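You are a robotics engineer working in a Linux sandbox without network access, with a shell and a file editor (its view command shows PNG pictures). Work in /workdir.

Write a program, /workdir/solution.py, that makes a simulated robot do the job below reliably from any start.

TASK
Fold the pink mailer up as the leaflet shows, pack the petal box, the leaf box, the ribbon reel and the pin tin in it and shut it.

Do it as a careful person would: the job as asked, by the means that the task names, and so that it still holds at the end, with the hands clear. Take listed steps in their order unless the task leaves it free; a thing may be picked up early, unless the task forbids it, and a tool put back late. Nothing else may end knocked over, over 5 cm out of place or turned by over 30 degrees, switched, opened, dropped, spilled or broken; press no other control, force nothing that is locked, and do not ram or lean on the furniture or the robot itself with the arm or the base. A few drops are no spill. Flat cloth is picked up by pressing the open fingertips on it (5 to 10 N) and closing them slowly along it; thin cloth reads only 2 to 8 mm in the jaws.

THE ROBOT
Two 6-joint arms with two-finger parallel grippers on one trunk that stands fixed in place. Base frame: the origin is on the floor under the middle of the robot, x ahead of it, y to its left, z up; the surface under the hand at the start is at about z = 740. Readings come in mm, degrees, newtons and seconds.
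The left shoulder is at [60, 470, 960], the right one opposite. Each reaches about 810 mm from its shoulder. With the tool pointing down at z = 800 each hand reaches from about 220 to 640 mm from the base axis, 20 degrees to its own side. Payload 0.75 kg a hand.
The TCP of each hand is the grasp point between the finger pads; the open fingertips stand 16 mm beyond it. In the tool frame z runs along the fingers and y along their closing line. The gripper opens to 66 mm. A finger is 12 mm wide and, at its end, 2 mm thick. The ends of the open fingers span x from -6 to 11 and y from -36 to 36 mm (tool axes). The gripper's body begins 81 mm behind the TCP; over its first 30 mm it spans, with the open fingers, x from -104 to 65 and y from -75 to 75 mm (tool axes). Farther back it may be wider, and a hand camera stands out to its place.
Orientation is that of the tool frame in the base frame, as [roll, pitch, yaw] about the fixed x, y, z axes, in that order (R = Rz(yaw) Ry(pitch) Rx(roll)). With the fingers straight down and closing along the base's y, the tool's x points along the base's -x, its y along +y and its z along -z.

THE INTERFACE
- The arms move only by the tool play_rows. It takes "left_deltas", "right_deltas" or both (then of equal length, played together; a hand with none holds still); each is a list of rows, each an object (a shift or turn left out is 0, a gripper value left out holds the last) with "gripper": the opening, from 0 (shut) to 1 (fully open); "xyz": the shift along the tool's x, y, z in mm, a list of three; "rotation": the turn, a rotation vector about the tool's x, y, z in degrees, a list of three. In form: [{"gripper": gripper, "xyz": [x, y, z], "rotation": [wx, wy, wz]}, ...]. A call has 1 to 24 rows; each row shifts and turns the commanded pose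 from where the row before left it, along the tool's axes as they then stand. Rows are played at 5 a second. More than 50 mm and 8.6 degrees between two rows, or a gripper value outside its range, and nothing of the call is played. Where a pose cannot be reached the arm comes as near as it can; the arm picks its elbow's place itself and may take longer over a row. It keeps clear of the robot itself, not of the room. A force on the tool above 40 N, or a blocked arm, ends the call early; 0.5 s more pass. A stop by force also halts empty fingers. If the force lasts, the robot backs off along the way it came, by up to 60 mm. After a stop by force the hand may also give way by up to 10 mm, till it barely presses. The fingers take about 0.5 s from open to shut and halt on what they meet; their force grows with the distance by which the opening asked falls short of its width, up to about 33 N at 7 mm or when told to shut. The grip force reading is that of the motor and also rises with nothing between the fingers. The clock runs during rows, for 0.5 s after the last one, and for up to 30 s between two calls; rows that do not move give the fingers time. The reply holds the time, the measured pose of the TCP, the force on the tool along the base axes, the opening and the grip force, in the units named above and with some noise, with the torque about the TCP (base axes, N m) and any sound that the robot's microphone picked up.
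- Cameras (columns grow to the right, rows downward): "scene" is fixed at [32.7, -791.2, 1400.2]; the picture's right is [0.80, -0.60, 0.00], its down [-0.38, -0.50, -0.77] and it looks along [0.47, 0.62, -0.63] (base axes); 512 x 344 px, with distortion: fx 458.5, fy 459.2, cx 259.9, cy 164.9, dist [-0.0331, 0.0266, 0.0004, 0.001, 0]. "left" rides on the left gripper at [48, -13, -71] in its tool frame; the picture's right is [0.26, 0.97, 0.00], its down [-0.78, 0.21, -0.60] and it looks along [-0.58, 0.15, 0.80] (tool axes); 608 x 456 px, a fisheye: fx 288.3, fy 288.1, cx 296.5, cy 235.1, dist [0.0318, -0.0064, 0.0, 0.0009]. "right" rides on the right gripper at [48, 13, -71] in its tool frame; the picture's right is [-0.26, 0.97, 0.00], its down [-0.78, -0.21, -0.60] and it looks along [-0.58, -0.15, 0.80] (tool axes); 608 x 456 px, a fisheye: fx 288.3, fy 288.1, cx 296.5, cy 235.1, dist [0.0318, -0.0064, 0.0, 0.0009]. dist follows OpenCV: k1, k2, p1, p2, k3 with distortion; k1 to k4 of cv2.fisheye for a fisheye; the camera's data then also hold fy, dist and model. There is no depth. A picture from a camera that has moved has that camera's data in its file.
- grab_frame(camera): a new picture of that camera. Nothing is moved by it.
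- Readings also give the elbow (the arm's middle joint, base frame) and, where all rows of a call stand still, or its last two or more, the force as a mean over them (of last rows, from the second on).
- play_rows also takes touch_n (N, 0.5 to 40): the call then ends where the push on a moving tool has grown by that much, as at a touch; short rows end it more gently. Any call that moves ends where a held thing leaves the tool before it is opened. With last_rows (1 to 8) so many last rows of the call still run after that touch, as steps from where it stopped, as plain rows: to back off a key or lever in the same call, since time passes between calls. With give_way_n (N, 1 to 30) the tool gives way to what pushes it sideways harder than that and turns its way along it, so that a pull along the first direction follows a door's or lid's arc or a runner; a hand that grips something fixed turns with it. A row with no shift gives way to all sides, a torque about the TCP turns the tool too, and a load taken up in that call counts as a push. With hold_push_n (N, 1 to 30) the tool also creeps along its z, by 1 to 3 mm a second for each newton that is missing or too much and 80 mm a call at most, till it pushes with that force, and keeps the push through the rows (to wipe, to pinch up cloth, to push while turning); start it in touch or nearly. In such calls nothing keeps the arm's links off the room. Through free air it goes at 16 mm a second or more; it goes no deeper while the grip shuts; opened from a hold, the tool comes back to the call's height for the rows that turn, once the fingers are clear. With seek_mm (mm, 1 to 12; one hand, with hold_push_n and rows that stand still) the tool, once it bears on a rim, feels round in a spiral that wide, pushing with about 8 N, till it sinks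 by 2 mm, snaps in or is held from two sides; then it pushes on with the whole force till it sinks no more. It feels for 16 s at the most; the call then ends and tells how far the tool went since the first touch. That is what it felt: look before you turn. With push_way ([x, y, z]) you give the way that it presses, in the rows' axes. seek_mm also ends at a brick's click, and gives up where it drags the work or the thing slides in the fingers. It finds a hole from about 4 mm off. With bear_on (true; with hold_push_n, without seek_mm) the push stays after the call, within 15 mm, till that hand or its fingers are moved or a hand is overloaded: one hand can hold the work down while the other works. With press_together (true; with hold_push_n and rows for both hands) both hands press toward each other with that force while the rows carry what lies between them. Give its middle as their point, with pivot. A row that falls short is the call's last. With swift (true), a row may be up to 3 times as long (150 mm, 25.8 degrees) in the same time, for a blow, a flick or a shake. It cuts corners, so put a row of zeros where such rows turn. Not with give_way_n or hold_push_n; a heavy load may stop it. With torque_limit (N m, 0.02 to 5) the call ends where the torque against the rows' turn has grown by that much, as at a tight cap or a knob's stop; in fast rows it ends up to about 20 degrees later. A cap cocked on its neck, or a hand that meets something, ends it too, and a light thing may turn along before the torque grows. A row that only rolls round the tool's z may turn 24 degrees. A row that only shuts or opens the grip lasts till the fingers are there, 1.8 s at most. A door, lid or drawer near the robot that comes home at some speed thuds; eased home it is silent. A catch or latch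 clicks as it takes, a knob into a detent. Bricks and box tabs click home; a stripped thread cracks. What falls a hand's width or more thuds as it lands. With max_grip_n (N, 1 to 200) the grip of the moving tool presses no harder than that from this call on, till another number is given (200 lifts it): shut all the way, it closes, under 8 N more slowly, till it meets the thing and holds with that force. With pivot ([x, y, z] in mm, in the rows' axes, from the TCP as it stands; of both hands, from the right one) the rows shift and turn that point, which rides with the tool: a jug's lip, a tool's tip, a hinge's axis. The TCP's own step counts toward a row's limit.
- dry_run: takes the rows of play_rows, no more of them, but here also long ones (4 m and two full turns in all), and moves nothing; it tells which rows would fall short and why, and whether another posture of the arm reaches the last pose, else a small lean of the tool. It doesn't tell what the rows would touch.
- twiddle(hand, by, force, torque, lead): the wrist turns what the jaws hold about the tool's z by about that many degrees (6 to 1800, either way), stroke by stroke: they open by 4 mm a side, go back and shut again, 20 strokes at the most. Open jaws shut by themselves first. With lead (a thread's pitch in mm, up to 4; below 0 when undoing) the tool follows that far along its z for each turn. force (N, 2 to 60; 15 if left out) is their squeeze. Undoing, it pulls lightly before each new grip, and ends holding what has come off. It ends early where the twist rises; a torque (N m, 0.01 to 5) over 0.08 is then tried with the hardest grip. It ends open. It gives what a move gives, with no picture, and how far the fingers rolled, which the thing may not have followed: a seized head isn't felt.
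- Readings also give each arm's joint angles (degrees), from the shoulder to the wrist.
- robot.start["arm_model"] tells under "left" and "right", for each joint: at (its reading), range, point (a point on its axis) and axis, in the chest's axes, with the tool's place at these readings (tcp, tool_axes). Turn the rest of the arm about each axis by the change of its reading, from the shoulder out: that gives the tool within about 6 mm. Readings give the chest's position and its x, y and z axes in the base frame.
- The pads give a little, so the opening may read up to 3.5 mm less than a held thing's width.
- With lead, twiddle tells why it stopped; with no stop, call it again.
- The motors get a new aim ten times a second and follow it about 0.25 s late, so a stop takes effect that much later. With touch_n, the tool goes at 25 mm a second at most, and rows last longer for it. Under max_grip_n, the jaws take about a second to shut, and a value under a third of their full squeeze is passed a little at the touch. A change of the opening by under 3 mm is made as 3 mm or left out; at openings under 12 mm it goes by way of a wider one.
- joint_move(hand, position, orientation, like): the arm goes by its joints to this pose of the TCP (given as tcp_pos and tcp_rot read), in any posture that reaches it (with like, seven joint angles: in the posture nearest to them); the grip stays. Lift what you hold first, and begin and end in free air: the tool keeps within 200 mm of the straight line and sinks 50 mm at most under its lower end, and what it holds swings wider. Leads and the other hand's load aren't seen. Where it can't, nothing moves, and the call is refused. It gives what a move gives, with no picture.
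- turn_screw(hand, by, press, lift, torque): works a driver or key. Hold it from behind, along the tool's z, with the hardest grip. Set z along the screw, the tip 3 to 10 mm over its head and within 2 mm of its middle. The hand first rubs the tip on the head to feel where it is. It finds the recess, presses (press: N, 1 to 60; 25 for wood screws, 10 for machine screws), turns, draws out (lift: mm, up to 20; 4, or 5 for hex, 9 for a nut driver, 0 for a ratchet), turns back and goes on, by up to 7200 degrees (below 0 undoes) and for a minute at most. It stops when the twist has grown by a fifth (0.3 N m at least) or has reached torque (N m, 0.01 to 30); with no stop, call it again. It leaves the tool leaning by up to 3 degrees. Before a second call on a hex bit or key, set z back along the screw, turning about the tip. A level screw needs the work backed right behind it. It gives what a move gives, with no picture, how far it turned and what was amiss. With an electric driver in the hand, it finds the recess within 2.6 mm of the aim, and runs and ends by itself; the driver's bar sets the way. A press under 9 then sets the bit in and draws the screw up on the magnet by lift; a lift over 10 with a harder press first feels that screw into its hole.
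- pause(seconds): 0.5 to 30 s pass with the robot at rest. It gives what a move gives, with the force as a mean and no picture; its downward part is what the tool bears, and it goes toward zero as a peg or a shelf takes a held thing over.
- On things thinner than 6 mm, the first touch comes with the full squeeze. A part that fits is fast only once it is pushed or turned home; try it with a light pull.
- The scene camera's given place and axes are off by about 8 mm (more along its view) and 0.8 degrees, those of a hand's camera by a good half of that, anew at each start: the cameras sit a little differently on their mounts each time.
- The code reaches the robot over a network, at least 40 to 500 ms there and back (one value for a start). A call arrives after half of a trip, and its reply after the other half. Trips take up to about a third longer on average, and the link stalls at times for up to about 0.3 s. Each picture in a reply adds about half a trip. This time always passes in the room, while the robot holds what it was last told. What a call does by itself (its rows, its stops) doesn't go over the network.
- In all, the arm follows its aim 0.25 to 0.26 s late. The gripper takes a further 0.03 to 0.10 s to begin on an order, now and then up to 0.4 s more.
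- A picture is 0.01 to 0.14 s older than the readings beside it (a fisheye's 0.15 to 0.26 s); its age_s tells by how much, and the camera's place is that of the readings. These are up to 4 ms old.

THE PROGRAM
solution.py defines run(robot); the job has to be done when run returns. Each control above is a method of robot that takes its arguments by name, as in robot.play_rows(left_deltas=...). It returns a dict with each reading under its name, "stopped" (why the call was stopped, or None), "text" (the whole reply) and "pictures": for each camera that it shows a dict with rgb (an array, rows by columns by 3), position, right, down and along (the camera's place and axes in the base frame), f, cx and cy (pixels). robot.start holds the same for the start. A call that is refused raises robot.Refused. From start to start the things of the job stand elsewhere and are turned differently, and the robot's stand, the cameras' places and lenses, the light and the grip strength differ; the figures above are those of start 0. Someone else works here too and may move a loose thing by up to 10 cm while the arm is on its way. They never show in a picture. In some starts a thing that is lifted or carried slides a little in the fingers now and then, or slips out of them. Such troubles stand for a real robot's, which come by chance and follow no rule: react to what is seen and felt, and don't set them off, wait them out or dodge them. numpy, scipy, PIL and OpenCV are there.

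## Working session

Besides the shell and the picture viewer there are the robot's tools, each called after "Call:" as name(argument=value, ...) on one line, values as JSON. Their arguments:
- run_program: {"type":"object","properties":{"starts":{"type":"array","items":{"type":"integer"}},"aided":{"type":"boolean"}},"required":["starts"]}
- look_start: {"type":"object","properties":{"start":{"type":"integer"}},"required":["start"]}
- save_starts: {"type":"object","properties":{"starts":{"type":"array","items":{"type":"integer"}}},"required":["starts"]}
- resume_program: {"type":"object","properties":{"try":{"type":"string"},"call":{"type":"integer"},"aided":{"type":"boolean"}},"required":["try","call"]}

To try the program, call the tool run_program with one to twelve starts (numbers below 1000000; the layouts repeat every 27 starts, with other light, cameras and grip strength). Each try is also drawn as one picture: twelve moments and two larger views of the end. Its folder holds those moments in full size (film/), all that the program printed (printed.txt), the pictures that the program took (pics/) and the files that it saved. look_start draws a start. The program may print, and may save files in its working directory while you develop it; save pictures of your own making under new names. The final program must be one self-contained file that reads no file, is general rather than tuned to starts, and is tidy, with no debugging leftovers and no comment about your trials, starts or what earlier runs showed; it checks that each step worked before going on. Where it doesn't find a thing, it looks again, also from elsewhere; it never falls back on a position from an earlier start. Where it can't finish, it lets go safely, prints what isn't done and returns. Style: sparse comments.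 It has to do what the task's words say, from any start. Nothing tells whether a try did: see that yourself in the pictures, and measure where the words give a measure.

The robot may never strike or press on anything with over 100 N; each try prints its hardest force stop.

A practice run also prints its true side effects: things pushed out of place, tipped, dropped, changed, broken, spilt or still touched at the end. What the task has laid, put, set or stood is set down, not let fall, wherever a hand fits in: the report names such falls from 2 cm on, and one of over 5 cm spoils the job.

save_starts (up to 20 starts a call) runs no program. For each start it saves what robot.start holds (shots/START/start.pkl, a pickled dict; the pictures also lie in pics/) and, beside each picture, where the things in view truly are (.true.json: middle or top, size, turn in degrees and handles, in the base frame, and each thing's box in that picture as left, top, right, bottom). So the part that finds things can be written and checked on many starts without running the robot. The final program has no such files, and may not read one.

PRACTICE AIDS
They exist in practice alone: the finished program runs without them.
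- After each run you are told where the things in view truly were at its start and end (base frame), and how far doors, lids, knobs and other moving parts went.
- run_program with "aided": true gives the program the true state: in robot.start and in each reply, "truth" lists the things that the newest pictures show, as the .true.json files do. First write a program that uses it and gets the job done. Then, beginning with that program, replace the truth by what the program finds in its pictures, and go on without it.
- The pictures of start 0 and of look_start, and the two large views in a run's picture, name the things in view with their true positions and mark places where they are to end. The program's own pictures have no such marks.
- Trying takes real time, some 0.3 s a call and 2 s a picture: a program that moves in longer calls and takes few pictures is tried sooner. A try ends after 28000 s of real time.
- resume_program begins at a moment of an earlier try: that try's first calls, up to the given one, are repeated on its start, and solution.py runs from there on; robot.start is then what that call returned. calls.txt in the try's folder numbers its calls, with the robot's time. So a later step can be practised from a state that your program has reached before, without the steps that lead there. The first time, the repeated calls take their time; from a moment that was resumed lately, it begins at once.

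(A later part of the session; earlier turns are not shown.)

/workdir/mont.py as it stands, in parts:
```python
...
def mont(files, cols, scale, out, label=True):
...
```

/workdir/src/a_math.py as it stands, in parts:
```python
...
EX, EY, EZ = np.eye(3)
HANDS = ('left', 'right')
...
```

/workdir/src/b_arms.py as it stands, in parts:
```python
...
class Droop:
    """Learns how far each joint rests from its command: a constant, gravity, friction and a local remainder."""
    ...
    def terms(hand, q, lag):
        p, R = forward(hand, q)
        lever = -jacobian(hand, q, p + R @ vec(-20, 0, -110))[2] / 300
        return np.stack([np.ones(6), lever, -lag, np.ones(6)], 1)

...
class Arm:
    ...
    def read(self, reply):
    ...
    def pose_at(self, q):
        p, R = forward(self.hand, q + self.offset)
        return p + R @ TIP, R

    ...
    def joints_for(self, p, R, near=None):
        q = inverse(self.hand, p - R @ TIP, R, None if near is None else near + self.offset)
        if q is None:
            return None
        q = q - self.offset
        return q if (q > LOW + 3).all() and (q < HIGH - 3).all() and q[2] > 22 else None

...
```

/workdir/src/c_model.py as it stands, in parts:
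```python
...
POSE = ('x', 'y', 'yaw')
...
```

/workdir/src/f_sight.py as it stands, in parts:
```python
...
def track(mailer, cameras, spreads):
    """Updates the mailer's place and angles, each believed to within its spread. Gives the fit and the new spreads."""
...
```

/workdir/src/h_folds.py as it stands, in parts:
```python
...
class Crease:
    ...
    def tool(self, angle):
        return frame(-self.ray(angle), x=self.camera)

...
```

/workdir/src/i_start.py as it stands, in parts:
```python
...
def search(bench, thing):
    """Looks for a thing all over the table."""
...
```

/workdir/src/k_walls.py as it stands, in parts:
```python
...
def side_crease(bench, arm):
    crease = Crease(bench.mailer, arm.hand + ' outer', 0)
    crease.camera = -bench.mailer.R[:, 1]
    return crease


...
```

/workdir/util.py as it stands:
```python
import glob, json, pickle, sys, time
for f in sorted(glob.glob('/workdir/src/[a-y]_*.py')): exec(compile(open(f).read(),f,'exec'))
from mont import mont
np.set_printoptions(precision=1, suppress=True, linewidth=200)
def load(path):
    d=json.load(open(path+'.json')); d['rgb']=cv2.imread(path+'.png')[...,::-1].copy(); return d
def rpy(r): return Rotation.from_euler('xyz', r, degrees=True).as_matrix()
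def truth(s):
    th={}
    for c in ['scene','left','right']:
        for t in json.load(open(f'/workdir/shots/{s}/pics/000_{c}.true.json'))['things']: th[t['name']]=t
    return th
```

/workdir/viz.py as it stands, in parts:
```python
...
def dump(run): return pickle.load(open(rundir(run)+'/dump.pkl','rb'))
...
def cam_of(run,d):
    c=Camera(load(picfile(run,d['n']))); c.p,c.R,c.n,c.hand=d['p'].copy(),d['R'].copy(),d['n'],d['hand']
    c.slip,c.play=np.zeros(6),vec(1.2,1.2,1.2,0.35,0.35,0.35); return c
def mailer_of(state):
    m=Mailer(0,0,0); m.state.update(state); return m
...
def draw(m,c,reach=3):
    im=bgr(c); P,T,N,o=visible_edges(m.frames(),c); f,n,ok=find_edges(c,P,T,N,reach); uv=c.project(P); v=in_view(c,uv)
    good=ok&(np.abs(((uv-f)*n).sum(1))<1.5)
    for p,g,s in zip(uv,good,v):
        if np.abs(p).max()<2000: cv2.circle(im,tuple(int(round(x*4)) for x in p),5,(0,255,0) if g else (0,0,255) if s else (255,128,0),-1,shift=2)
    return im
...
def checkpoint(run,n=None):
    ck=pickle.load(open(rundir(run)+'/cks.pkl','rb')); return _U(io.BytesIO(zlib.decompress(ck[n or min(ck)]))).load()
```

```bash
cd /workdir && cut -c1-230 runs/054_start17/printed.txt | sed 's/ the commanded pose is now.*//' | head -120
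```

```text
   [45] survey petal box True [378.  340.2  48.3] err [ 1.  -0.8 -1.7] z749 t0
   [45] survey leaf box True [ 283.  -252.5   68. ] err [-1.   1.5 -1.1] z748 t0
   [45] survey ribbon reel True [545.5 243.7   0. ] err [ 2.5 -1.3  0. ] z749 t0
   [45] survey pin tin True [ 466.3 -198.5    0. ] err [0.3 0.5 0. ] z748 t0
M 315,47 -89 (+2.0 -0.5 -0.6 z0 t0) edge 200.0 ends [755. 745. 855. 685. 685. 685. 685. 855. 855. 855. 855.] offsets [-0.4 -0.5  0.8  1.7 -2.2  9.1] [-1.5 -0.2 -0.3  3.2  1.4  2.6]
[45] 75s put the leaf box aside
   [48] hover leaf box True [ 283.  -254.    68.2] err [-1.   0.  -0.8] z748 t0
   [53] hover leaf box True [ 283.3 -254.2   68.2] err [-0.7 -0.2 -0.8] z748 t0
[70] 116s put the ribbon reel aside
   [73] hover ribbon reel True [547.  243.7   0. ] err [ 4.  -1.3  0. ] z749 t0
   [76] hover ribbon reel True [547. 243.   0.] err [ 4. -2.  0.] z749 t0
[90] 150s put the pin tin aside
   [93] hover pin tin True [ 465.5 -200.     0. ] err [-0.5 -1.   0. ] z748 t0
   [96] hover pin tin True [ 465.3 -200.     0. ] err [-0.7 -1.   0. ] z748 t0
[110] 189s turn the blank
   [131] 234s drag l [0.71] M 361,-27 -31 (+1.3 -1.3 -0.9 z1 t0)
[131] 234s turn the blank
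   [151] 275s drag l [0.69] M 372,-44 -18 (+1.6 -0.9 -0.8 z1 t0)
[151] 275s lift the flap
   [168] 311s pry l [0.63] M 374,-49 -16 (-1.5 -2.3 -1.0 z1 t0) T=6
[168] 311s raise the front wall
   [182] 345s pry r [0.67] M 379,-45 -17 (+0.6 -0.7 -1.0 z1 t0) F=11 T=5
[182] 345s raise the front wall
   [206] 403s raise_front r [0.72] M 379,-43 -17 (+1.1 +1.0 -0.6 z1 t0) F=88 T=6 Lfe=-8(-22)~ Rfe=-22
[206] 403s raise the back wall
   [232] 476s raise_back l [0.7] M 380,-43 -16 (+0.6 -1.7 -0.3 z0 t0) F=90 B=87 L=-52 T=6 Lfe=-8(-22?)~ Lbe=-36~ Lw=2 Rfe=-22 Rbe=-25(-36)~ Rw=2
[232] 476s fold in the left back ear
   [250] 508s steady l [0.72] M 364,2 -89 (+1.7 -1.0 -0.1 z1 t0) F=90 B=86 L=-54 T=6 Lfe=-22 Lbe=-35 Lw=2 Rfe=-22(-18)~ Rbe=-29~ Rw=2
   [264] 543s fold_ear l [0.73] M 363,2 -89 (+1.2 -0.9 -0.8 z1 t0) F=90 B=80 L=-54 T=6 Lfe=-22 Lbe=100 Lw=2 Rfe=-22(-18)~ Rbe=-32 Rw=2
[264] 543s fold in the left front ear
   [274] 574s fold_ear l [0.56] M 362,3 -87 (+1.5 -1.1 -0.5 z1 t0) F=90 B=81 L=-54 T=5 Lfe=102 Lbe=100 Rfe=-22(-18)~ Rbe=-32 Rw=2
[274] 574s bring the back wall upright
   [287] 594s trim_back l [0.58] M 361,3 -87 (+1.9 -1.0 -0.2 z1 t0) F=90 B=89 L=-55 T=5 Lfe=102 Lbe=91 Rfe=-22(-18)~ Rbe=-32
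[287] 594s lock the left wall
     [303] {'heard': 'click, click'}
   [309] 636s roll l [0.71] M 364,-1 -89 (+2.0 -0.5 -0.2 z1 t0) F=90 B=88 L=-55 T=5 Lfe=90~ Lbe=90~ Lo=89 Lt=90(80)~ Li=90(99?)~ Rfe=-22(-18)~ Rbe=-32
[316] 650s fold in the right back ear
   [328] 674s steady r [0.61, 0.66] M 364,0 -89 (+1.8 -0.5 -0.3 z1 t0) F=90 B=88 L=-54 T=5 Lfe=90~ Lbe=90~ Lo=89 Lt=89(81)~ Li=92(100)~ Rfe=-18 Rbe=-32 Rw=2
   [343] 713s fold_ear r [0.55] M 364,1 -89 (+1.6 -0.8 -0.4 z0 t0) F=90 B=88 L=-54 T=5 Lfe=90~ Lbe=90~ Lo=90 Lt=90(81) Li=93(100)~ Rfe=-18 Rbe=102 Rw=2
[343] 713s fold in the right front ear
   [353] 743s fold_ear r [0.57] M 362,1 -90 (+0.9 -0.7 -1.0 z0 t0) F=89 B=88 L=-54 T=5 Lfe=90~ Lbe=90~ Lo=91 Lt=90(81) Li=94(100)~ Rfe=103 Rbe=102
[353] 743s lock the right wall
     [365] {'stopped': 'stopped in row 4 (right hand): the held thing left the tool;
     [367] {'heard': 'click, click'}
   [374] 783s roll r [0.55] M 365,2 -89 (+1.4 -0.5 -1.0 z0 t0) F=89 B=88 L=-54 T=5 Lfe=90~ Lbe=90~ Lo=92 Lt=90(81) Li=94(99)~ Rfe=90~ Rbe=90~ Ro=89 Rt=90(80)~ Ri=90(99?)~
   [387] 808s build_sides l [0.53] M 367,-3 -89 (+0.9 -1.3 -0.2 z0 t0) F=90 B=89 L=-54 T=4 Lfe=90~ Lbe=90~ Lo=91 Lt=90(81) Li=94(98)~ Rfe=90~ Rbe=90~ Ro=91 Rt=90(82?)~ Ri=90(98?)~
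[387] 808s pack the petal box
   [390] hover petal box True [379.3 340.8  48.5] err [ 2.3 -0.2 -1.6] z749 t0
   [394] hover petal box True [379.2 340.   49.5] err [ 2.2 -1.  -0.5] z749 t0
   [416] put_in petal box True [366.5  27.    1. ] err [ 3.5 -1.   0.1] z752 t0
   [419] 864s put_in l [0.53] M 367,-3 -89 (+0.6 -1.9 -0.3 z0 t0) F=90 B=89 L=-54 T=4 Lfe=90~ Lbe=90~ Lo=91 Lt=90(81) Li=94(98)~ Rfe=90~ Rbe=90~ Ro=91 Rt=90(82?)~ Ri=90(98?)~
[419] 864s pack the leaf box
   [422] hover leaf box True [ 277.7 -320.    69.3] err [-2.3  0.  -0.7] z748 t0
   [425] hover leaf box True [ 278.2 -320.3   69. ] err [-1.8 -0.3 -1. ] z748 t0
   [445] put_in leaf box True [368.2 -37.7   1. ] err [ 1.2 -0.7  0. ] z751 t0
   [448] 920s put_in r [0.56] M 367,-3 -89 (+1.7 -1.3 -0.4 z0 t0) F=89 B=89 L=-54 T=4 Lfe=90~ Lbe=90~ Lo=92 Lt=90(81?) Li=93(98?)~ Rfe=90~ Rbe=90~ Ro=90 Rt=90(82)~ Ri=90(98)~
[448] 920s pack the ribbon reel
   [451] hover ribbon reel True [559.3 283.    0. ] err [ 3.3 -1.   0. ] z749 t0
   [453] hover ribbon reel True [559.3 282.3   0. ] err [ 3.3 -1.7  0. ] z749 t0
   [472] put_in ribbon reel True [368.5  27.    0. ] err [ 3.5 -1.   0. ] z770 t0
   [475] 972s put_in l [0.51] M 366,-4 -89 (+1.1 -1.8 -0.3 z0 t0) F=90 B=89 L=-54 T=4 Lfe=90~ Lbe=90~ Lo=92 Lt=90(81) Li=93(98)~ Rfe=90~ Rbe=90~ Ro=91 Rt=90(82?)~ Ri=90(98?)~
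[475] 972s pack the pin tin
   [478] hover pin tin True [ 408.5 -330.     0. ] err [-1.5  0.   0. ] z748 t0
   [481] hover pin tin True [ 408.5 -330.7    0. ] err [-1.5 -0.7  0. ] z748 t0
   [501] put_in pin tin True [370.  -35.5   0. ] err [ 1.  -0.5  0. ] z768 t0
   [504] 1026s put_in r [0.58] M 367,-3 -89 (+1.7 -1.4 -0.4 z0 t0) F=89 B=89 L=-54 T=4 Lfe=90~ Lbe=90~ Lo=92(90?) Lt=90(81?) Li=93(98?)~ Rfe=90~ Rbe=90~ Ro=90 Rt=90(82)~ Ri=90(98)~
[504] 1026s fold the right wing
   [515] 1051s take_over_lid r [0.56] M 366,-1 -91 (+1.4 -0.4 -0.6 z0 t0) F=90 B=90 L=9 T=4~ Lfe=90~ Lbe=90~ Lo=91 Lt=90(81) Li=93(98)~ Rfe=90~ Rbe=90~ Ro=89 Rt=90(82)~ Ri=90(98?)~
   [527] 1079s take_over_lid l [0.52] M 365,-2 -91 (+1.7 -1.9 -0.4 z1 t0) F=90 B=90 L=9 T=4~ Lfe=90~ Lbe=90~ Lo=90 Lt=90(81) Li=93(98?)~ Rfe=90~ Rbe=90~ Ro=90 Rt=90(82)~ Ri=90(98)~ Rw=172
[527] 1079s fold the left wing
   [545] 1122s fold_far_wing l [0.34, 0.35, 0.51] M 363,-2 -92 (+1.2 -2.2 -0.8 z0 t0) F=90 B=91 L=24 T=6 Lfe=90~ Lbe=90~ Lo=89 Lt=90(81) Li=93(98?)~ Lw=101 Rfe=90~ Rbe=90~ Ro=91 Rt=91(82)~ Ri=91(98)~ Rw=172
[545] 1122s fold the flap
   [557] 1145s fold_flap l [0.59] M 368,-3 -95 (+0.5 -2.5 -0.4 z0 t0) F=90 B=91 L=26 T=59(62) Lfe=90~ Lbe=90~ Lo=89 Lt=90(81?) Li=93(98?)~ Lw=102 Rfe=90~ Rbe=90~ Ro=91 Rt=91(82)~ Ri=91(98)~ Rw=172
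[557] 1145s shut the lid
   [566] 1162s tuck r [0.62] M 361,0 -100 (+1.7 +0.2 -1.1 z0 t0) F=90 B=91 L=6 T=61 Lfe=90~ Lbe=90~ Lo=91 Lt=90(81?) Li=93(98?)~ Lw=102 Rfe=90~ Rbe=90~ Ro=89 Rt=91(82)~ Ri=91(98)~ Rw=104
   [574] 1178s tuck l [0.6] M 361,-3 -100 (+1.7 -2.5 -0.9 z0 t0) F=89 B=91 L=6 T=62 Lfe=90~ Lbe=90~ Lo=89 Lt=90(81) Li=93(98?)~ Lw=102 Rfe=90~ Rbe=90~ Ro=90 Rt=91(82)~ Ri=91(98)~ Rw=104
   [620] 1258s tuck l [0.72] M 351,3 -104 (+1.5 -2.0 -0.8 z0 t0) F=89 B=91 L=84(92) T=88 Lfe=90~ Lbe=90~ Lo=89 Lt=90(81) Li=93(98)~ Lw=102 Rfe=90~ Rbe=90~ Ro=91 Rt=91(82?)~ Ri=91(98?)~ Rw=104
[620] 1258s shut the lid
   [626] 1273s tuck l [0.65] M 351,3 -104 (+1.0 -1.8 -0.8 z0 t0) F=89 B=92 L=84(92) T=88 Lfe=90~ Lbe=90~ Lo=89 Lt=90(81) Li=93(98?)~ Lw=102 Rfe=90~ Rbe=90~ Ro=91 Rt=91(82)~ Ri=91(98)~ Rw=104
   [664] 1343s tuck l [0.67] M 346,-5 -105 (+1.2 -1.7 -1.0 z0 t0) F=89 B=92 L=83(92) T=88 Lfe=90~ Lbe=90~ Lo=89 Lt=90(81) Li=93(98)~ Lw=102 Rfe=90~ Rbe=90~ Ro=91 Rt=91(82?)~ Ri=91(98?)~ Rw=104
[664] 1343s shut the lid
   [671] 1358s tuck l [0.68] M 346,-5 -105 (+0.8 -1.6 -1.0 z0 t0) F=89 B=92 L=83(92) T=89 Lfe=90~ Lbe=90~ Lo=89 Lt=90(81) Li=93(98?)~ Lw=102 Rfe=90~ Rbe=90~ Ro=91 Rt=91(82)~ Ri=91(98)~ Rw=104
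   [706] 1426s tuck l [0.68] M 337,-1 -107 (+1.8 -1.8 -0.7 z0 t0) F=88 B=92 L=83(91) T=88 Lfe=90~ Lbe=90~ Lo=89 Lt=90(81) Li=93(98)~ Lw=102 Rfe=90~ Rbe=90~ Ro=91 Rt=91(82?)~ Ri=91(98?)~ Rw=104
[706] 1426s shut the lid
   [712] 1441s tuck l [0.67] M 336,-1 -107 (+1.4 -1.5 -0.7 z0 t0) F=88 B=92 L=83(91) T=89 Lfe=90~ Lbe=90~ Lo=89 Lt=90(81) Li=93(98?)~ Lw=102 Rfe=90~ Rbe=90~ Ro=91 Rt=91(82)~ Ri=91(98)~ Rw=104
   [754] 1515s tuck l [0.67] M 326,2 -110 (+2.4 -1.5 -1.0 z0 t0) F=88 B=92 L=83(91) T=88 Lfe=90~ Lbe=90~ Lo=89 Lt=90(81) Li=93(98)~ Lw=102 Rfe=90~ Rbe=90~ Ro=91 Rt=91(82?)~ Ri=91(98?)~ Rw=104
FAIL Failed('could not shut the lid') run:2276 shut_lid:2149 _until_:2254 until:1292
[756] 1520s real 2044s cpu 20 M324,4,741 -109 t0 Lfe=90 Lo=90 Lt=81 Li=98 Lw=102 Rbe=90 Ro=90 Rt=82 Ri=98 Rw=103
```

```bash
cd /workdir && cat > lg.py <<'EOF'
import sys,glob,re
def show(run,a=0,b=9999,brief=False):
    last={}; n=0
    for l in open(glob.glob(f'/workdir/runs/{run}*/printed.txt')[0]):
        l=l.rstrip(); m=re.search(r'\[(\d+)\]',l); n=int(m[1]) if m else n
        if ' M ' in l and re.search(r' \w+=-?\d',l):
            head=l[:re.search(r' \w+=-?\d',l).start()]; out=[]
            for k,v,t,q,d in re.findall(r' (\w+)=(-?\d+)(?:\((-?\d+)(\??)\))?(~?)',l):
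                err=int(t)-int(v) if t else 0; o=last.get(k,(0,0))
                if abs(int(v)-o[0])>3 or abs(err-o[1])>4 and not q: out.append(f"{k}={v}"+(f"({t}{q})" if t and abs(err)>3 else '')+d); last[k]=(int(v),err)
            l=head+' '+' '.join(out)
        l=re.sub(r"\{'stopped': 'stopped in row (\d+) \((\w+) hand\): (the held thing left|the force on the tool passed its limit at \d+ N|[^;]*).*",r'stop row \1 \2: \3',l)
        l=re.sub(r' \(the readings are.*','',l).replace(' z0 t0','').replace(' z1 t0','').replace('0.','.')
        if brief and (re.search(r'(hover|survey|put_in) \w+ \w+ True',l) or re.match(r'\[\d+\] \d+s (pack|put)',l)):
            e=re.search(r'err \[\s*(\S+)\s+(\S+)',l)
            if not e or max(abs(float(x if x not in ('.','-.') else 0)) for x in e.groups())<12: continue
        if a<=n<=b: print(re.sub(' +',' ',l)[:200])
if __name__=='__main__':
    A=sys.argv[1:]; br='-b' in A; A=[x for x in A if x!='-b']; show(A[0],*map(int,A[1:]),brief=br)
EOF
python3 lg.py 054_start3 -b; echo; python3 lg.py 054_start6 0 520 -b
```

```text
M 266,-46 -92 (+2.6 -3.7 -.5) edge 16.0 ends [695. 705. 605. 585. 595. 615. 635. 855. 855. 855. 855.] offsets [ .4 .3 -.6 .2 -1. 2.4] [ .1 .4 -.1 -2.5 .5 -5.1]
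[84] 146s turn the blank
 [105] 190s drag l [.73] M 324,35 -155 (+3.5 -3.8 -.1)
[105] 190s turn the blank
 [124] 229s drag l [.72] M 330,43 -162 (+3.9 -3.7 -.3)
[124] 229s lift the flap
 [139] 265s pry r [.69] M 334,48 -164 (+2.4 -4.1 -.7) T=12
[139] 265s raise the front wall
 [153] 300s pry l [.69] M 338,41 -163 (+2.9 -4.6 +.1) F=11
[153] 300s raise the front wall
 [166] stop row 1 left: the force on the tool passed its limit at 41 N
While trying to raise the front wall: a move ended early: stopped in row 1 (left hand): the force on the tool passed its limit at 41 N
 [178] 345s until l [.72] M 339,41 -163 (+3.9 -4.1 +.1) 
 [181] 351s until r [.79] M 339,40 -163 (+4.1 -4.8 +.0) 
[182] 354s raise the front wall
 [194] stop row 1 left: the force on the tool passed its limit at 46 N
While trying to raise the front wall: a move ended early: stopped in row 1 (left hand): the force on the tool passed its limit at 46 N
 [206] 396s until l [.74] M 341,39 -163 (+2.8 -4.2 -.1) 
 [209] 402s until r [.8] M 341,38 -163 (+3.3 -4.8 -.1) 
[210] 406s raise the front wall
 [218] stop row 4 left: the force on the tool passed its limit at 42 N
While trying to raise the front wall: a move ended early: stopped in row 4 (left hand): the force on the tool passed its limit at 42 N
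 [230] 445s until l [.73] M 344,38 -163 (+3.8 -4.3 -.1) 
 [233] 451s until r [.8] M 344,37 -163 (+4.2 -4.8 -.2) 
[234] 454s raise the front wall
 [247] stop row 4 left: the force on the tool passed its limit at 42 N
While trying to raise the front wall: a move ended early: stopped in row 4 (left hand): the force on the tool passed its limit at 42 N
 [259] 497s until l [.73] M 346,37 -163 (+4.0 -3.5 -.1) 
 [262] 503s until r [.75] M 346,37 -163 (+4.1 -4.2 -.2) 
[263] 506s raise the front wall
 [284] 559s raise_front l [.77] M 348,37 -164 (+3.7 -4.5 +.3) F=89 Lfe=-26 Rfe=-8(-26)~
[284] 559s raise the back wall
 [309] 631s raise_back r [.75] M 348,36 -164 (+3.2 -3.3 -.4) B=83 L=-49 T=8 Lbe=-25(-21)~ Rbe=-25(-21)~
[309] 631s fold in the right back ear
 [322] 658s steady r [.75] M 366,0 -91 (+3.7 -5.0 -.5) Lfe=-27(-20)~ Lbe=-19 Rfe=-27 Rbe=-20
 [332] 688s fold_ear r [.78] M 366,-0 -91 (+4.1 -5.4 -.0) B=74 Rbe=102
[332] 688s fold in the right front ear
 [345] 722s fold_ear r [.74] M 365,-1 -92 (+3.4 -5.1 -.9) Rfe=102
[345] 722s bring the back wall upright
 [355] 739s trim_back r [.75] M 365,-1 -92 (+3.9 -5.0 -.1) B=83 Rbe=90
[355] 739s lock the right wall
 [367] stop row 6 right: the held thing left
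 [371] {'heard': 'click, click'}
 [390] 808s roll r [.65, .6, .6, .57, .61, .61, .63] M 365,0 -92 (+4.3 -4.0 -.6) Rfe=90~ Ro=90(52?)~ Rt=90(51?)~ Ri=90(62)~
[399] 824s fold in the left back ear
 [403] stop row 1 right: the force on the tool passed its limit at 50 N
While trying to fold in the left back ear: a move ended early: stopped in row 1 (right hand): the force on the tool passed its limit at 50 N
 [415] 854s until l [.69] M 366,1 -91 (+2.7 -4.1 -.3) Lfe=-21 Rfe=85 Rbe=97 Ro=76(46?)~ Rt=57(52?)~
 [418] 862s until r [.7] M 366,0 -91 (+2.7 -4.6 -.3) Ro=44 Ri=54~
[419] 865s fold in the left back ear
While trying to fold in the left back ear: the front wall was missed.
 [431] 891s until l [.73] M 378,1 -88 (+2.7 -4.6 +.1) F=79 Rfe=95 Rbe=101 Ro=52 Rt=53~
 [434] 899s until r [.68] M 378,1 -88 (+2.8 -4.5 +.0) 
[435] 902s fold in the left back ear
 [444] stop row 10 right: the held thing left
 [454] 930s steady l [.53] M 393,9 -90 (+.2 -4.0 -.7) F=88(74)~ B=79 L=-54 Rfe=93(102)
 [465] 966s fold_ear l [.03, .15, .03, .68] M 383,-81 -75 (+3.4 -4.4 -.3) F=91 B=83 Lbe=2 Rfe=102
[465] 966s fold in the left back ear
 [476] 1006s fold_ear l [.05, .56, .05, .61] M 427,-161 -69 (+2.4 -3.8 -.2) Lbe=27
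FAIL Failed('could not fold in the left back ear') run:2276 build_sides:1948 _until_:2254 until:1292
[482] 1024s real 1202s cpu 29 M430,-154,741 -72 t0 F=91 B=83 L=-58 Lfe=-21 Rfe=102 Rbe=101 Ro=49 Rt=51 Ri=56

 [45] survey leaf box True [ 375.3 -189. 9.5] err [ 2.3 -17. -1.6] z748 t0
M 380,141 -95 (+4.6 -5.1 -.6) edge 25.0 ends [645. 795. 815. 755. 705. 695. 685. 685. 855. 855. 855.] offsets [ .1 .1 .1 1. -2.6 1.4] [ 1.4 .6 -.6 -5.9 .5 2.6]
[117] 216s turn the blank
 [138] 260s drag l [.69] M 395,54 -157 (+3.0 -4.3 -.4)
[138] 260s lift the flap
 [153] 295s pry r [.67] M 397,57 -157 (+4.2 -6.3 -.2) 
[153] 295s lift the flap
 [167] 328s pry r [.67] M 401,62 -158 (+4.4 -6.1 -.9) T=14
[167] 328s raise the front wall
 [184] 371s pry l [.63] M 402,59 -157 (+3.8 -4.7 -.1) F=7
[184] 371s raise the front wall
 [204] 424s raise_front l [.74] M 404,59 -158 (+3.3 -5.6 -.5) F=88 Lfe=-21 Rfe=-8(-21)~
[204] 424s raise the back wall
 [230] 497s raise_back r [.71] M 405,59 -158 (+4.3 -5.6 -.8) B=84 L=-50 T=9 Lbe=-25(-21)~ Rbe=-25(-21)~
[230] 497s fold in the right back ear
 [245] 524s steady r [.63] M 363,-1 -91 (+3.8 -5.9 -.5) Lbe=-21 Rfe=-21 Rbe=-20
 [254] 553s fold_ear r [.71] M 362,-1 -91 (+3.5 -5.9 -.7) B=74 Rbe=101
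[254] 553s fold in the right front ear
 [264] 584s fold_ear r [.62] M 362,-1 -92 (+4.7 -5.4 -.7) Rfe=103
[264] 584s bring the back wall upright
 [274] 601s trim_back r [.59] M 361,-2 -92 (+3.7 -5.9 -.2) B=85 Rbe=90
[274] 601s lock the right wall
 [287] stop row 4 right: the held thing left
 [290] {'heard': 'click, click'}
 [297] 645s roll r [.66] M 365,0 -91 (+3.0 -5.6 -.2) Rfe=90~ Ro=88 Rt=90(80)~ Ri=90(99?)~
[303] 657s fold in the left back ear
 [314] 677s steady l [.62] M 364,-0 -90 (+3.4 -5.1 -.5) 
 [324] 708s fold_ear l [.59] M 365,-0 -91 (+3.9 -5.2 -.8) Lbe=102
[324] 708s fold in the left front ear
 [333] 737s fold_ear l [.57] M 364,0 -90 (+4.0 -4.0 -.2) Lfe=102
[333] 737s lock the left wall
 [345] stop row 4 left: the held thing left
 [348] {'heard': 'click, click'}
 [355] 780s roll l [.6] M 367,-1 -91 (+3.0 -4.6 -.6) Lfe=90~ Lbe=90~ Lo=89 Lt=90(78)~ Li=90(101?)~
 [368] 804s build_sides r [.39, .48] M 374,2 -92 (+9.8 -5.5 -.6) F=84(89) B=94(89) L=-57(-52) T=5 Rfe=83(90)~ Rbe=86(90)~ Ro=72(90) Rt=94(84)~ Ri=93~
 [392] 854s put_in l [.37, .58] M 368,4 -91 (+2.9 -4.2 -.2) F=89 B=89 L=-52 Lfe=84(90)~ Lbe=105(90) Lt=95(83)~ Li=93(97)~ Ro=85(90?) Ri=88(95?)~
 [419] 907s put_in r [.43, .5] M 374,3 -91 (+9.1 -5.4 -.3) F=84(89) B=94(89) L=-57(-52) Ro=73(90) Ri=92~
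 [444] 960s put_in l [.44, .57] M 368,4 -91 (+2.8 -4.4 -.1) F=89 B=89 L=-52 Ro=84(90?) Ri=87(95?)~
 [469] 1013s put_in r [.45, .55] M 375,3 -92 (+9.5 -5.0 -.6) F=84(89) B=94(89) L=-57(-52) Lt=58(83?)~ Rfe=73(90)~ Ro=93 Ri=92~
[469] 1013s fold the right wing
 [478] 1041s take_over_lid r [.47] M 373,0 -92 (+8.6 -8.6 -.4) L=8(14) Rfe=81(90?)
 [491] 1073s take_over_lid l [.47] M 369,7 -93 (+4.6 -3.7 +.3) Li=129(97?)~ Rt=98(84)~ Rw=172
[491] 1073s fold the left wing
 [509] 1116s fold_far_wing l [.4, .41, .45] M 365,4 -93 (+4.2 -4.6 -.3) B=92 L=29 Lw=101
[509] 1116s fold the flap
 [517] 1137s fold_flap l [.59] M 370,4 -97 (+3.6 -4.2 -.3) T=59 Lfe=78(90?)~
[517] 1137s shut the lid
```

```bash
cd /workdir && python3 - <<'EOF'
s=open('lg.py').read()
s=s.replace(".replace('0.','.')","")
open('lg.py','w').write(s)
EOF
cat > tr.py <<'EOF'
import sys,glob,re
run,a,b=sys.argv[1],int(sys.argv[2]),int(sys.argv[3]); keys=sys.argv[4:]
for l in open(glob.glob(f'/workdir/runs/{run}*/trace.txt')[0]):
    n=int(l[1:l.index(']')])
    if a<=n<=b:
        h,t=l.rstrip().split('|'); t=t.split()
        t=[x for x in t if '=' not in x or not keys or x.split('=')[0] in keys]
        h=re.sub(r'\[\s+','[',h); h=re.sub(r'(\d)\.\s',r'\1 ',h); h=re.sub(r'\.\]',']',h)
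        print(re.sub(' +',' ',h+'| '+' '.join(t)))
EOF
python3 lg.py 054_start20 0 470 -b; python3 tr.py 054_start3 154 167 F; python3 tr.py 054_start3 356 377 Ro Rt Ri Rfe Rbe; python3 tr.py 054_start6 275 295 Ro Rt Ri
```

```text
M 370,-45 39 (-1.0 +0.3 +0.4) edge 160.0 ends [695. 705. 835. 835. 625. 605. 605. 605. 615. 835. 835.] offsets [-0. -0.3 0.5 -0. -0.1 -3.6] [-0.8 -0.3 0.3 1.9 0.3 -2. ]
[76] 132s turn the blank
 [97] 172s drag l [0.72] M 345,-58 -2 (-1.5 +0.6 -0.3)
[97] 172s turn the blank
 [118] 213s drag l [0.73] M 339,-55 -10 (-1.8 +0.6 -0.4)
[118] 213s lift the flap
 [138] 259s pry l [0.67] M 344,-58 -9 (-1.8 +0.1 +0.0) T=13
[138] 259s raise the front wall
 [152] 293s pry r [0.66] M 347,-51 -10 (-1.9 +0.9 -0.0) F=12
[152] 293s raise the front wall
 [174] 346s raise_front r [0.7] M 347,-52 -10 (-1.5 +2.5 +0.1) F=89 Lfe=-8(-25)~ Rfe=-25
[174] 346s raise the back wall
 [203] 423s raise_back l [0.65, 0.66] M 349,-55 -9 (-1.1 -0.3 -0.0) B=87 L=-52 T=8 Lbe=-34 Rbe=-35
[203] 423s fold in the left back ear
 [218] 454s steady l [0.71] M 365,1 -89 (-1.2 +0.8 -0.2) Lfe=-25 Rfe=-25(-19)~
 [232] 487s fold_ear l [0.75] M 364,1 -89 (-1.6 +0.2 +0.1) B=79 Lbe=102
[232] 487s fold in the left front ear
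 [242] 517s fold_ear l [0.55] M 363,2 -88 (-1.5 +0.0 +0.3) Lfe=102 Rbe=-37(-32)~
[242] 517s bring the back wall upright
 [253] 534s trim_back l [0.55] M 362,2 -87 (-1.1 +0.2 -0.1) B=88 Lbe=89
[253] 534s lock the left wall
 [266] stop row 4 left: the held thing left
 [269] {'heard': 'click, click'}
 [276] 577s roll l [0.71] M 365,-0 -88 (-1.3 +0.7 +0.5) Lfe=90~ Lo=89 Lt=90(80)~ Li=90(100?)~
[282] 588s fold in the right back ear
 [293] 608s steady r [0.64] M 364,1 -89 (-1.7 +1.0 +0.1) Rfe=-20 Rbe=-32
 [307] 642s fold_ear r [0.59] M 364,1 -89 (-1.6 +1.3 +0.2) Rbe=102
[307] 642s fold in the right front ear
 [319] 677s fold_ear r [0.43, 0.45, 0.5] M 363,1 -90 (-1.5 +1.2 +0.4) Rfe=102
[319] 677s lock the right wall
 [331] stop row 4 right: the held thing left
 [334] {'heard': 'click, click'}
 [341] 720s roll r [0.53] M 367,1 -89 (-2.2 +1.0 +0.3) Li=92(97) Rfe=90~ Rbe=90~ Ro=89 Rt=90(79)~ Ri=90(100?)~
 [354] 743s build_sides l [0.47] M 368,-1 -89 (-1.4 +0.3 +0.5) 
 [381] 792s put_in l [0.5] M 368,-0 -89 (-1.4 +0.5 +0.5) 
 [408] 843s put_in r [0.51] M 368,-0 -89 (-1.3 +0.9 +0.4) 
 [432] 890s put_in l [0.51] M 368,-0 -88 (-1.2 +1.0 +0.5) 
 [458] 939s put_in r [0.52] M 368,-0 -89 (-1.2 +0.9 +0.3) 
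[458] 939s fold the right wing
 [467] 962s take_over_lid r [0.5] M 367,2 -90 (-1.6 +0.5 +0.1) L=8
[154] park>swing:1189 l p[-69.4 -322.3 210.9] e[0.8 -0.1 0.9] F[1 1 -4] w66.0 | M335,46,742 -163 t0 F=12
[155] travel>swing:1189 r p[0.3 14.7 47.3] e[0.3 -0.3 -0.7] F[7 4 3] w0.0 | M335,46,742 -163 t0 F=12
[156] press>approach:1203 r p[1.1 13 11.2] e[1.1 -2 0.2] F[5 3 3] w0.0 | M335,46,742 -163 t0 F=12
[157] approach>settle:438 r p[-1.4 15.6 9.6] e[-1.4 0.6 -1.4] F[-7 -4 -5] w0.0 | M335,46,742 -163 t0 F=12
[158] approach>settle:438 r p[-1.5 16.2 11 ] e[-1.5 1.2 0 ] F[-7 -4 -5] w0.0 | M335,46,742 -163 t0 F=12
[159] raise_front>press:1209 r p[0 16.2 3.1] e[0 1.2 1.1] F[4 4 7] w0.0 | M335,46,741 -163 t0 F=12
[160] raise_front>press:1210 r p[-0 16.1 2.7] e[-0 1.1 0.7] F[-3 -5 20] w0.0 | M335,46,741 -163 t0 F=12
[161] travel>swing:1189 l p[-29.9 -110.7 53.7] e[0.1 -0.5 -1.1] F[-0 1 3] w30.0 | M335,45,741 -163 t0 F=12
[162] hook>approach:1203 l p[-30.6 -98.7 10.8] e[-0.6 -2.8 0.6] F[4 -13 14] w30.2 | M335,45,741 -163 t0 F=12
[163] approach>settle:438 l p[-30.8 -98.3 10.9] e[-0.8 -2.4 0.8] F[6 -19 20] w30.4 | M335,45,741 -163 t0 F=12
[164] approach>settle:438 l p[-30.8 -98.3 10.8] e[-0.8 -2.3 0.7] F[7 -22 21] w30.2 | M335,45,741 -163 t0 F=12
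[165] approach>settle:438 l p[-30.8 -98.2 10.8] e[-0.8 -2.2 0.7] F[8 -25 25] w30.4 | M335,45,741 -163 t0 F=12
[166] approach>settle:438 l p[-30.8 -97.8 10.8] e[0 0 0] F[1 -1 2] w29.9 | M335,45,741 -163 t0 F=12
[167] back_off>let_go:1217 l p[-30.2 -91.1 14.1] e[0.5 6.7 3.3] F[-0 -2 0] w30.0 | M335,45,741 -163 t0 F=12
[356] travel>swing:1189 r p[223.4 -0.2 39.7] e[0.1 -0.2 -1.7] F[-1 1 2] w0.0 | M361,4,742 -92 t0
[357] roll>approach:1203 r p[217.8 0.6 2.3] e[-0.5 0.6 -2.1] F[2 -3 4] w0.0 | M361,4,742 -92 t0
[358] approach>settle:438 r p[217.8 -0.1 4.6] e[-0.5 -0.1 0.2] F[-0 5 -4] w0.0 | M361,4,742 -92 t0
[359] act>roll:1912 l p[-52.4 -53.7 22.1] e[1.6 3.7 0.1] F[-3 -2 2] w1.9 | M365,2,743 -90 t1
[360] act>roll:1913 l p[-54.7 -58 45.3] e[-0.7 -0.7 -1.7] F[5 3 -4] w1.9 | M359,3,760 -90 t11
[361] act>roll:1914 r p[183.3 3.5 21.7] e[5 3.5 -1.7] F[1 5 -6] w0.0 | M359,6,759 -90 t10 Rfe=102 Rbe=91 Ro=7 Rt=5 Ri=4
[362] act>roll:1915 l p[-54.8 -57.6 21.4] e[-0.9 -0.2 -0.6] F[-10 -6 10] w1.9 | M360,5,742 -90 t0 Rfe=102 Rbe=91 Ro=17 Rt=9 Ri=8
[363] act>roll:1916 l p[-54.8 -57.5 21.3] e[-0.9 -0.1 -0.7] F[-1 -2 15] w1.9 | M360,5,742 -90 t0 Rfe=102 Rbe=91 Ro=17 Rt=10 Ri=9
[364] roll>go:1907 r p[109.2 0.6 90.7] e[-2.9 0.6 0.4] F[5 -5 1] w0.0 | M360,5,742 -90 t0 Rfe=102 Rbe=91 Ro=73 Rt=7 Ri=6
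[365] roll>go:1907 r p[84.8 -0.5 81.1] e[-3 -0.5 0.4] F[6 -4 2] w19.9 | M360,5,742 -90 t0 Rfe=102 Rbe=94 Ro=91 Rt=11 Ri=9
[366] roll>go:1907 r p[64.7 -0.6 40.4] e[-2.6 -0.6 -1 ] F[7 -4 3] w47.6 | M360,5,741 -90 t0 Rfe=103 Rbe=95 Ro=91 Rt=88 Ri=23
[368] roll>go:1907 r p[76.2 2.7 24.6] e[-1.1 2.7 3.2] F[-8 5 -5] w26.4 | M361,5,742 -90 t0 Rfe=91 Rbe=89 Ro=88 Rt=90 Ri=62
[369] roll>go:1907 r p[82.5 3 26.2] e[-1.7 3 4.8] F[-4 2 -6] w12.4 | M361,5,742 -91 t0 Rfe=89 Rbe=90 Ro=89 Rt=72 Ri=101
[370] act>roll:1925 r p[84.3 2.9 26.2] e[0.1 2.9 4.8] F[-1 -0 -3] w8.3 | M361,5,742 -91 t0 Rfe=90 Rbe=90 Ro=90 Rt=69 Ri=111
[371] act>roll:1929 r p[83.8 4.7 25.9] e[-0.4 4.7 5.5] F[13 -5 3] w9.8 | M362,5,742 -90 t0 Rfe=90 Rbe=90 Ro=90 Rt=80 Ri=100
[372] act>roll:1930 r p[83.6 3.7 25.2] e[-0.6 3.7 3.8] F[-7 5 -2] w8.3 | M362,5,742 -91 t0 Rfe=90 Rbe=90 Ro=90 Rt=71 Ri=109
[373] roll>let_go:1217 r p[83.7 3.5 25.3] e[-0.5 3.5 3.9] F[-5 4 -6] w8.3 | M362,5,742 -91 t0 Rfe=90 Rbe=90 Ro=90 Rt=71 Ri=109
[374] roll>let_go:1219 r p[80.9 3.8 29.2] e[-3.3 3.8 7.8] F[-4 2 -2] w30.5 | M361,5,742 -91 t0 Rfe=89 Rbe=89 Ro=87 Rt=67 Ri=86
[375] roll>let_go:1221 r p[81.2 3.5 89.5] e[-3 3.5 8.1] F[-1 0 -3] w30.4 | M361,5,742 -91 t0 Rfe=89 Rbe=88 Ro=52 Rt=51 Ri=62
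[377] look>swing:1189 r p[129.3 -20.1 135.7] e[-1.5 0.2 0.7] F[-6 4 -2] w66.0 | M361,5,742 -91 t0 Ro=52 Rt=51 Ri=62
[275] travel>swing:1189 r p[225 -1 39.4] e[1.7 -1 -2 ] F[-1 2 2] w0.0 | M357,4,742 -92 t0
[276] roll>approach:1203 r p[220.6 -0.3 4.6] e[2.3 -0.3 0.2] F[2 -3 3] w0.0 | M357,4,742 -92 t0
[277] approach>settle:438 r p[218.2 -0.2 3.6] e[-0.1 -0.2 -0.8] F[2 -4 3] w0.0 | M357,4,742 -92 t0
[278] act>roll:1912 l p[-54.4 -55.4 21.2] e[0.5 -2.1 -0.8] F[-3 -1 6] w1.8 | M358,4,742 -90 t0
[279] act>roll:1913 l p[-55.6 -54.3 45.5] e[-0.8 -1 -1.5] F[4 2 -3] w1.8 | M359,4,760 -90 t11
[280] act>roll:1914 r p[184.5 3.5 22.1] e[6.2 3.5 -1.3] F[2 4 -6] w0.0 | M360,8,760 -89 t11 Ro=6 Rt=5 Ri=4
[281] act>roll:1915 l p[-56.9 -53.1 21.1] e[-2 0.2 -0.9] F[-8 -5 10] w1.8 | M362,8,742 -89 t0 Ro=16 Rt=9 Ri=8
[282] act>roll:1916 l p[-56.8 -53.1 21 ] e[-2 0.3 -1 ] F[-4 -4 18] w1.9 | M362,7,742 -89 t0 Ro=16 Rt=9 Ri=8
[283] roll>go:1907 r p[111.4 -0.9 91.7] e[-0.7 -0.9 1.5] F[5 -4 2] w0.0 | M362,7,742 -89 t0 Ro=70 Rt=7 Ri=6
[284] roll>go:1907 r p[85.9 -1.7 81.5] e[-1.9 -1.7 0.8] F[6 -4 2] w20.2 | M362,7,742 -89 t0 Ro=91 Rt=8 Ri=7
[285] roll>go:1907 r p[66.4 -1.5 42.5] e[-0.9 -1.5 1.1] F[5 -4 3] w47.9 | M362,7,742 -89 t0 Ro=91 Rt=88 Ri=22
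[286] roll>go:1907 r p[75.3 -0.8 22.9] e[-2 -0.8 1.5] F[-7 4 -0] w26.2 | M362,7,742 -89 t0 Ro=89 Rt=95 Ri=59
[288] roll>go:1907 r p[82.7 -1.5 23.4] e[-1.5 -1.5 2 ] F[0 -1 -5] w8.5 | M361,6,742 -90 t0 Ro=90 Rt=76 Ri=105
[289] act>roll:1925 r p[82.8 -1.2 23.6] e[-1.4 -1.2 2.2] F[-4 1 -0] w8.5 | M362,6,742 -90 t0 Ro=90 Rt=76 Ri=105
[290] act>roll:1929 r p[82.8 1.4 25.7] e[-1.4 1.4 5.3] F[13 -7 4] w9.9 | M363,6,743 -89 t1 Ro=90 Rt=81 Ri=100
[291] act>roll:1930 r p[82.5 -0.8 22.8] e[-1.7 -0.8 1.4] F[-6 3 -4] w8.5 | M362,6,742 -90 t0 Ro=90 Rt=80 Ri=100
[292] roll>let_go:1217 r p[82.4 -0.9 22.9] e[-1.8 -0.9 1.5] F[-7 5 -8] w8.5 | M362,6,742 -90 t0 Ro=90 Rt=80 Ri=100
[293] roll>let_go:1219 r p[81.1 3.4 28.8] e[-3.1 3.4 7.4] F[-6 3 -3] w30.4 | M362,6,742 -91 t0 Ro=90 Rt=80 Ri=99
[294] roll>let_go:1221 r p[82.1 3.2 89.2] e[-2.1 3.2 7.8] F[-0 -1 -3] w30.4 | M362,6,742 -91 t0 Ro=90 Rt=80 Ri=99
```

```bash
cd /workdir && cat >> viz.py <<'EOF'
LONG={'front':'front wall','back':'back wall','lid':'lid','flap':'tuck flap'}
for _s in HANDS:
    for _k,_v in {'front ear':'front ear','back ear':'back ear','outer':'outer wall','top':'wall top','inner':'inner wall','wing':'lid wing'}.items(): LONG[_s+' '+_k]=_s+' '+_v
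def true_state(d):
    T=d['truth']; m=T['pink mailer']; s={k:T[v]['now'] if v in T else 0 for k,v in LONG.items()}; s.update(x=m['centre'][0],y=m['centre'][1],yaw=m['yaw']); return s
def look_at(run,n): return [d for d in dump(run) if d['kind']=='look' and d['n']==n][0]
def restudy(run,d,prior=None,spreads=None):
    cams=[cam_of(run,c) for c in d['cams']]; m=mailer_of(prior or d['prior']); fit,doubt=track(m,cams,spreads or d['spreads']); return m,cams,fit,doubt
EOF
cat > t1.py <<'EOF'
from viz import *
ims=[]
for run,n in (('054_start6',368),('054_start6',392),('054_start17',620)):
    d=look_at(run,n); m,cams,fit,doubt=restudy(run,d); print(fit,m.place,{k:round(v,1) for k,v in d['spreads'].items() if v},[d['prior'][k] for k in POSE])
    ims+=[draw(m,c) for c in cams]
mont(ims,3,1,'v/a.png')
EOF
python3 t1.py
```

```text
0.39436619718309857 [368.8   2.4 -91.3] {'x': 8, 'y': 8, 'yaw': 4, 'front': 1.5, 'back': 1.5, 'lid': 4, 'flap': 1.5, 'right front ear': 3, 'left front ear': 3, 'right back ear': 3, 'left back ear': 3, 'right wing': 1.5, 'left wing': 1.5, 'right outer': 1.5, 'left outer': 1.5, 'right top': np.float64(2.9), 'left top': 4, 'right inner': 4, 'left inner': 4} [np.float64(367.0480208932974), np.float64(-0.5651952060004223), np.float64(-90.61279398989856)]
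0.373134328358209 [374.4   3.  -91. ] {'x': 3, 'y': 3, 'yaw': 2, 'front': 1.5, 'back': np.float64(1.5), 'lid': np.float64(2.1), 'flap': np.float64(2.4), 'right front ear': 12, 'left front ear': 12, 'right back ear': 12, 'left back ear': 12, 'right wing': np.float64(2.4), 'left wing': 12, 'right outer': 1.5, 'left outer': np.float64(1.9), 'right top': np.float64(8.4), 'left top': np.float64(9.4), 'right inner': np.float64(8.5), 'left inner': 12} [np.float64(373.8257976378513), np.float64(2.4520009762951176), np.float64(-91.55686550817667)]
0.7218045112781954 [ 351.5    3.  -103.8] {'x': 10, 'y': 10, 'yaw': 5, 'front': 1.5, 'back': 1.5, 'lid': 20, 'flap': 12, 'right front ear': 3, 'left front ear': 3, 'right back ear': 3, 'left back ear': 3, 'right wing': 1.5, 'left wing': 1.5, 'right outer': 1.5, 'left outer': 1.5, 'right top': np.float64(2.7), 'left top': np.float64(1.8), 'right inner': 4, 'left inner': np.float64(3.0)} [np.float64(360.65435655143943), np.float64(-2.5013745395554396), np.float64(-99.88414036810664)]
```

View /workdir/v/a.png

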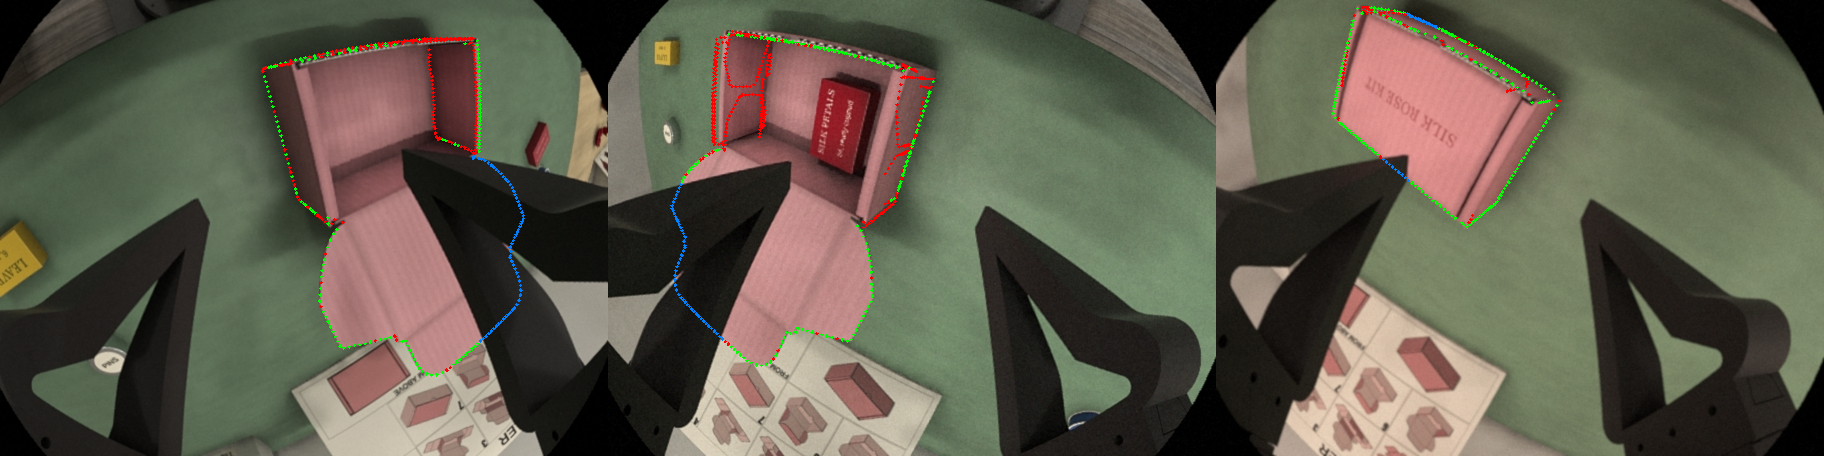

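```bash
cd /workdir && cat > t1.py <<'EOF'
from viz import *
for run,n in (('054_start3',355),('054_start6',274),('054_start20',253)):
    _,T,b,_=checkpoint(run,n); arm=b.right if 'start20' not in run else b.left
    cr=side_crease(b,arm); p=cr.origin-cr.out*12+EZ*23; q=arm.joints_for(p,cr.tool(90))
    g=(Droop.terms(arm.hand,q,np.zeros(6))*arm.droop.x).sum(1); f=arm.droop.x[:,2]; s=np.sign(g)*np.maximum(np.abs(g)-f,0)
    print(g*10,f*10,(arm.pose_at(q+s)[0]-p)@b.mailer.R,(arm.pose_at(q+g)[0]-p)@b.mailer.R)
EOF
python3 t1.py; python3 tr.py 054_start20 264 275 Lo Lt Li;  python3 tr.py 054_start17 299 306 Lo Lt Li
```

```text
[-0.2 13.7  3.9  4.4 -0.2 -3. ] [2.8 6.8 3.9 1.5 0.5 2.7] [ 1.4 -2.2 -6. ] [  5.2  -5.3 -13.4]
[ 0.  11.   5.1 -4.6  2.7  5. ] [2.5 5.9 4.  0.4 1.3 1.9] [ 3.2 -0.7 -4.8] [  7.6  -3.7 -11.5]
[ 1.5  9.5  3.9 -0.3  2.2  5.2] [2.4 6.3 4.1 0.7 0.8 3.1] [-1.3 -0.9 -2.7] [-4.9 -4.8 -9.7]
[264] roll>go:1907 l p[-64.2 -3 43.5] e[3.1 -3 2.1] F[-8 -5 5] w47.4 | M366,-2,741 -90 t0 Lo=91 Lt=92 Li=15
[265] roll>go:1907 l p[-74.2 0.2 25.6] e[3.1 0.2 4.2] F[6 4 1] w24.6 | M366,-2,741 -90 t0 Lo=91 Lt=99 Li=54
[267] roll>go:1907 l p[-82.4 -0.2 26.5] e[1.8 -0.2 5.1] F[3 1 -4] w11.4 | M364,-1,741 -88 t0 Lo=90 Lt=70 Li=107
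[268] act>roll:1925 l p[-83 0.8 26.8] e[1.2 0.8 5.4] F[3 0 -0] w8.4 | M365,-1,742 -89 t0 Lo=90 Lt=69 Li=111
[269] act>roll:1929 l p[-82.5 3.5 26.4] e[1.7 3.5 6 ] F[-12 -6 5] w9.9 | M366,-1,742 -89 t0 Lo=90 Lt=80 Li=100
[270] act>roll:1930 l p[-82.2 3.1 25.6] e[2 3.1 4.2] F[7 5 -0] w8.7 | M366,-1,742 -89 t0 Lo=90 Lt=80 Li=101
[271] roll>let_go:1217 l p[-82.4 2.4 25.6] e[1.8 2.4 4.2] F[4 2 -0] w8.7 | M366,-1,742 -89 t0 Lo=90 Lt=80 Li=101
[272] roll>let_go:1219 l p[-80.1 3.8 29.4] e[4.1 3.8 8 ] F[7 5 -3] w29.7 | M366,-1,742 -89 t0 Lo=90 Lt=80 Li=100
[273] roll>let_go:1221 l p[-81.7 3 88.4] e[2.5 3 7 ] F[-0 -0 -4] w29.7 | M366,-1,741 -89 t0 Lo=90 Lt=80 Li=100
[275] look>swing:1189 l p[-130.7 -17.6 134.5] e[0.4 0.9 -0.5] F[6 4 -2] w65.7 | M366,-1,741 -89 t0 Lo=90 Lt=80
[299] roll>go:1907 l p[-63.1 -2.6 41.4] e[4.2 -2.6 0 ] F[-5 -3 3] w47.7 | M363,-1,741 -89 t0 Lo=91 Lt=94 Li=18
[300] roll>go:1907 l p[-74.2 -1.9 21.3] e[3.1 -1.9 -0.1] F[8 4 -1] w26.6 | M363,-1,741 -89 t0 Lo=90 Lt=99 Li=59
[301] roll>go:1907 l p[-79.4 -2.3 21.8] e[4.8 -2.3 0.4] F[10 4 -0] w12.2 | M362,0,741 -89 t0 Lo=90 Lt=71 Li=104
[302] act>roll:1925 l p[-80.8 -2.4 22.1] e[3.4 -2.4 0.7] F[4 1 3] w8.5 | M362,0,742 -89 t0 Lo=90 Lt=69 Li=111
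[303] act>roll:1929 l p[-81.5 -2.3 21.3] e[2.7 -2.3 0.9] F[-11 -5 10] w10.6 | M362,0,741 -89 t0 Lo=90 Lt=80 Li=100
[304] act>roll:1930 l p[-81.1 -2.5 20.4] e[3.1 -2.5 -1 ] F[6 3 2] w8.4 | M362,0,741 -89 t0 Lo=90 Lt=80 Li=100
[305] roll>let_go:1217 l p[-81.2 -2.6 20.4] e[3 -2.6 -1 ] F[7 3 0] w8.4 | M362,0,742 -89 t0 Lo=90 Lt=80 Li=100
[306] roll>let_go:1219 l p[-83.2 -0.3 19.9] e[1 -0.3 -1.5] F[6 3 -2] w30.4 | M362,0,742 -89 t0 Lo=90 Lt=80 Li=99
```

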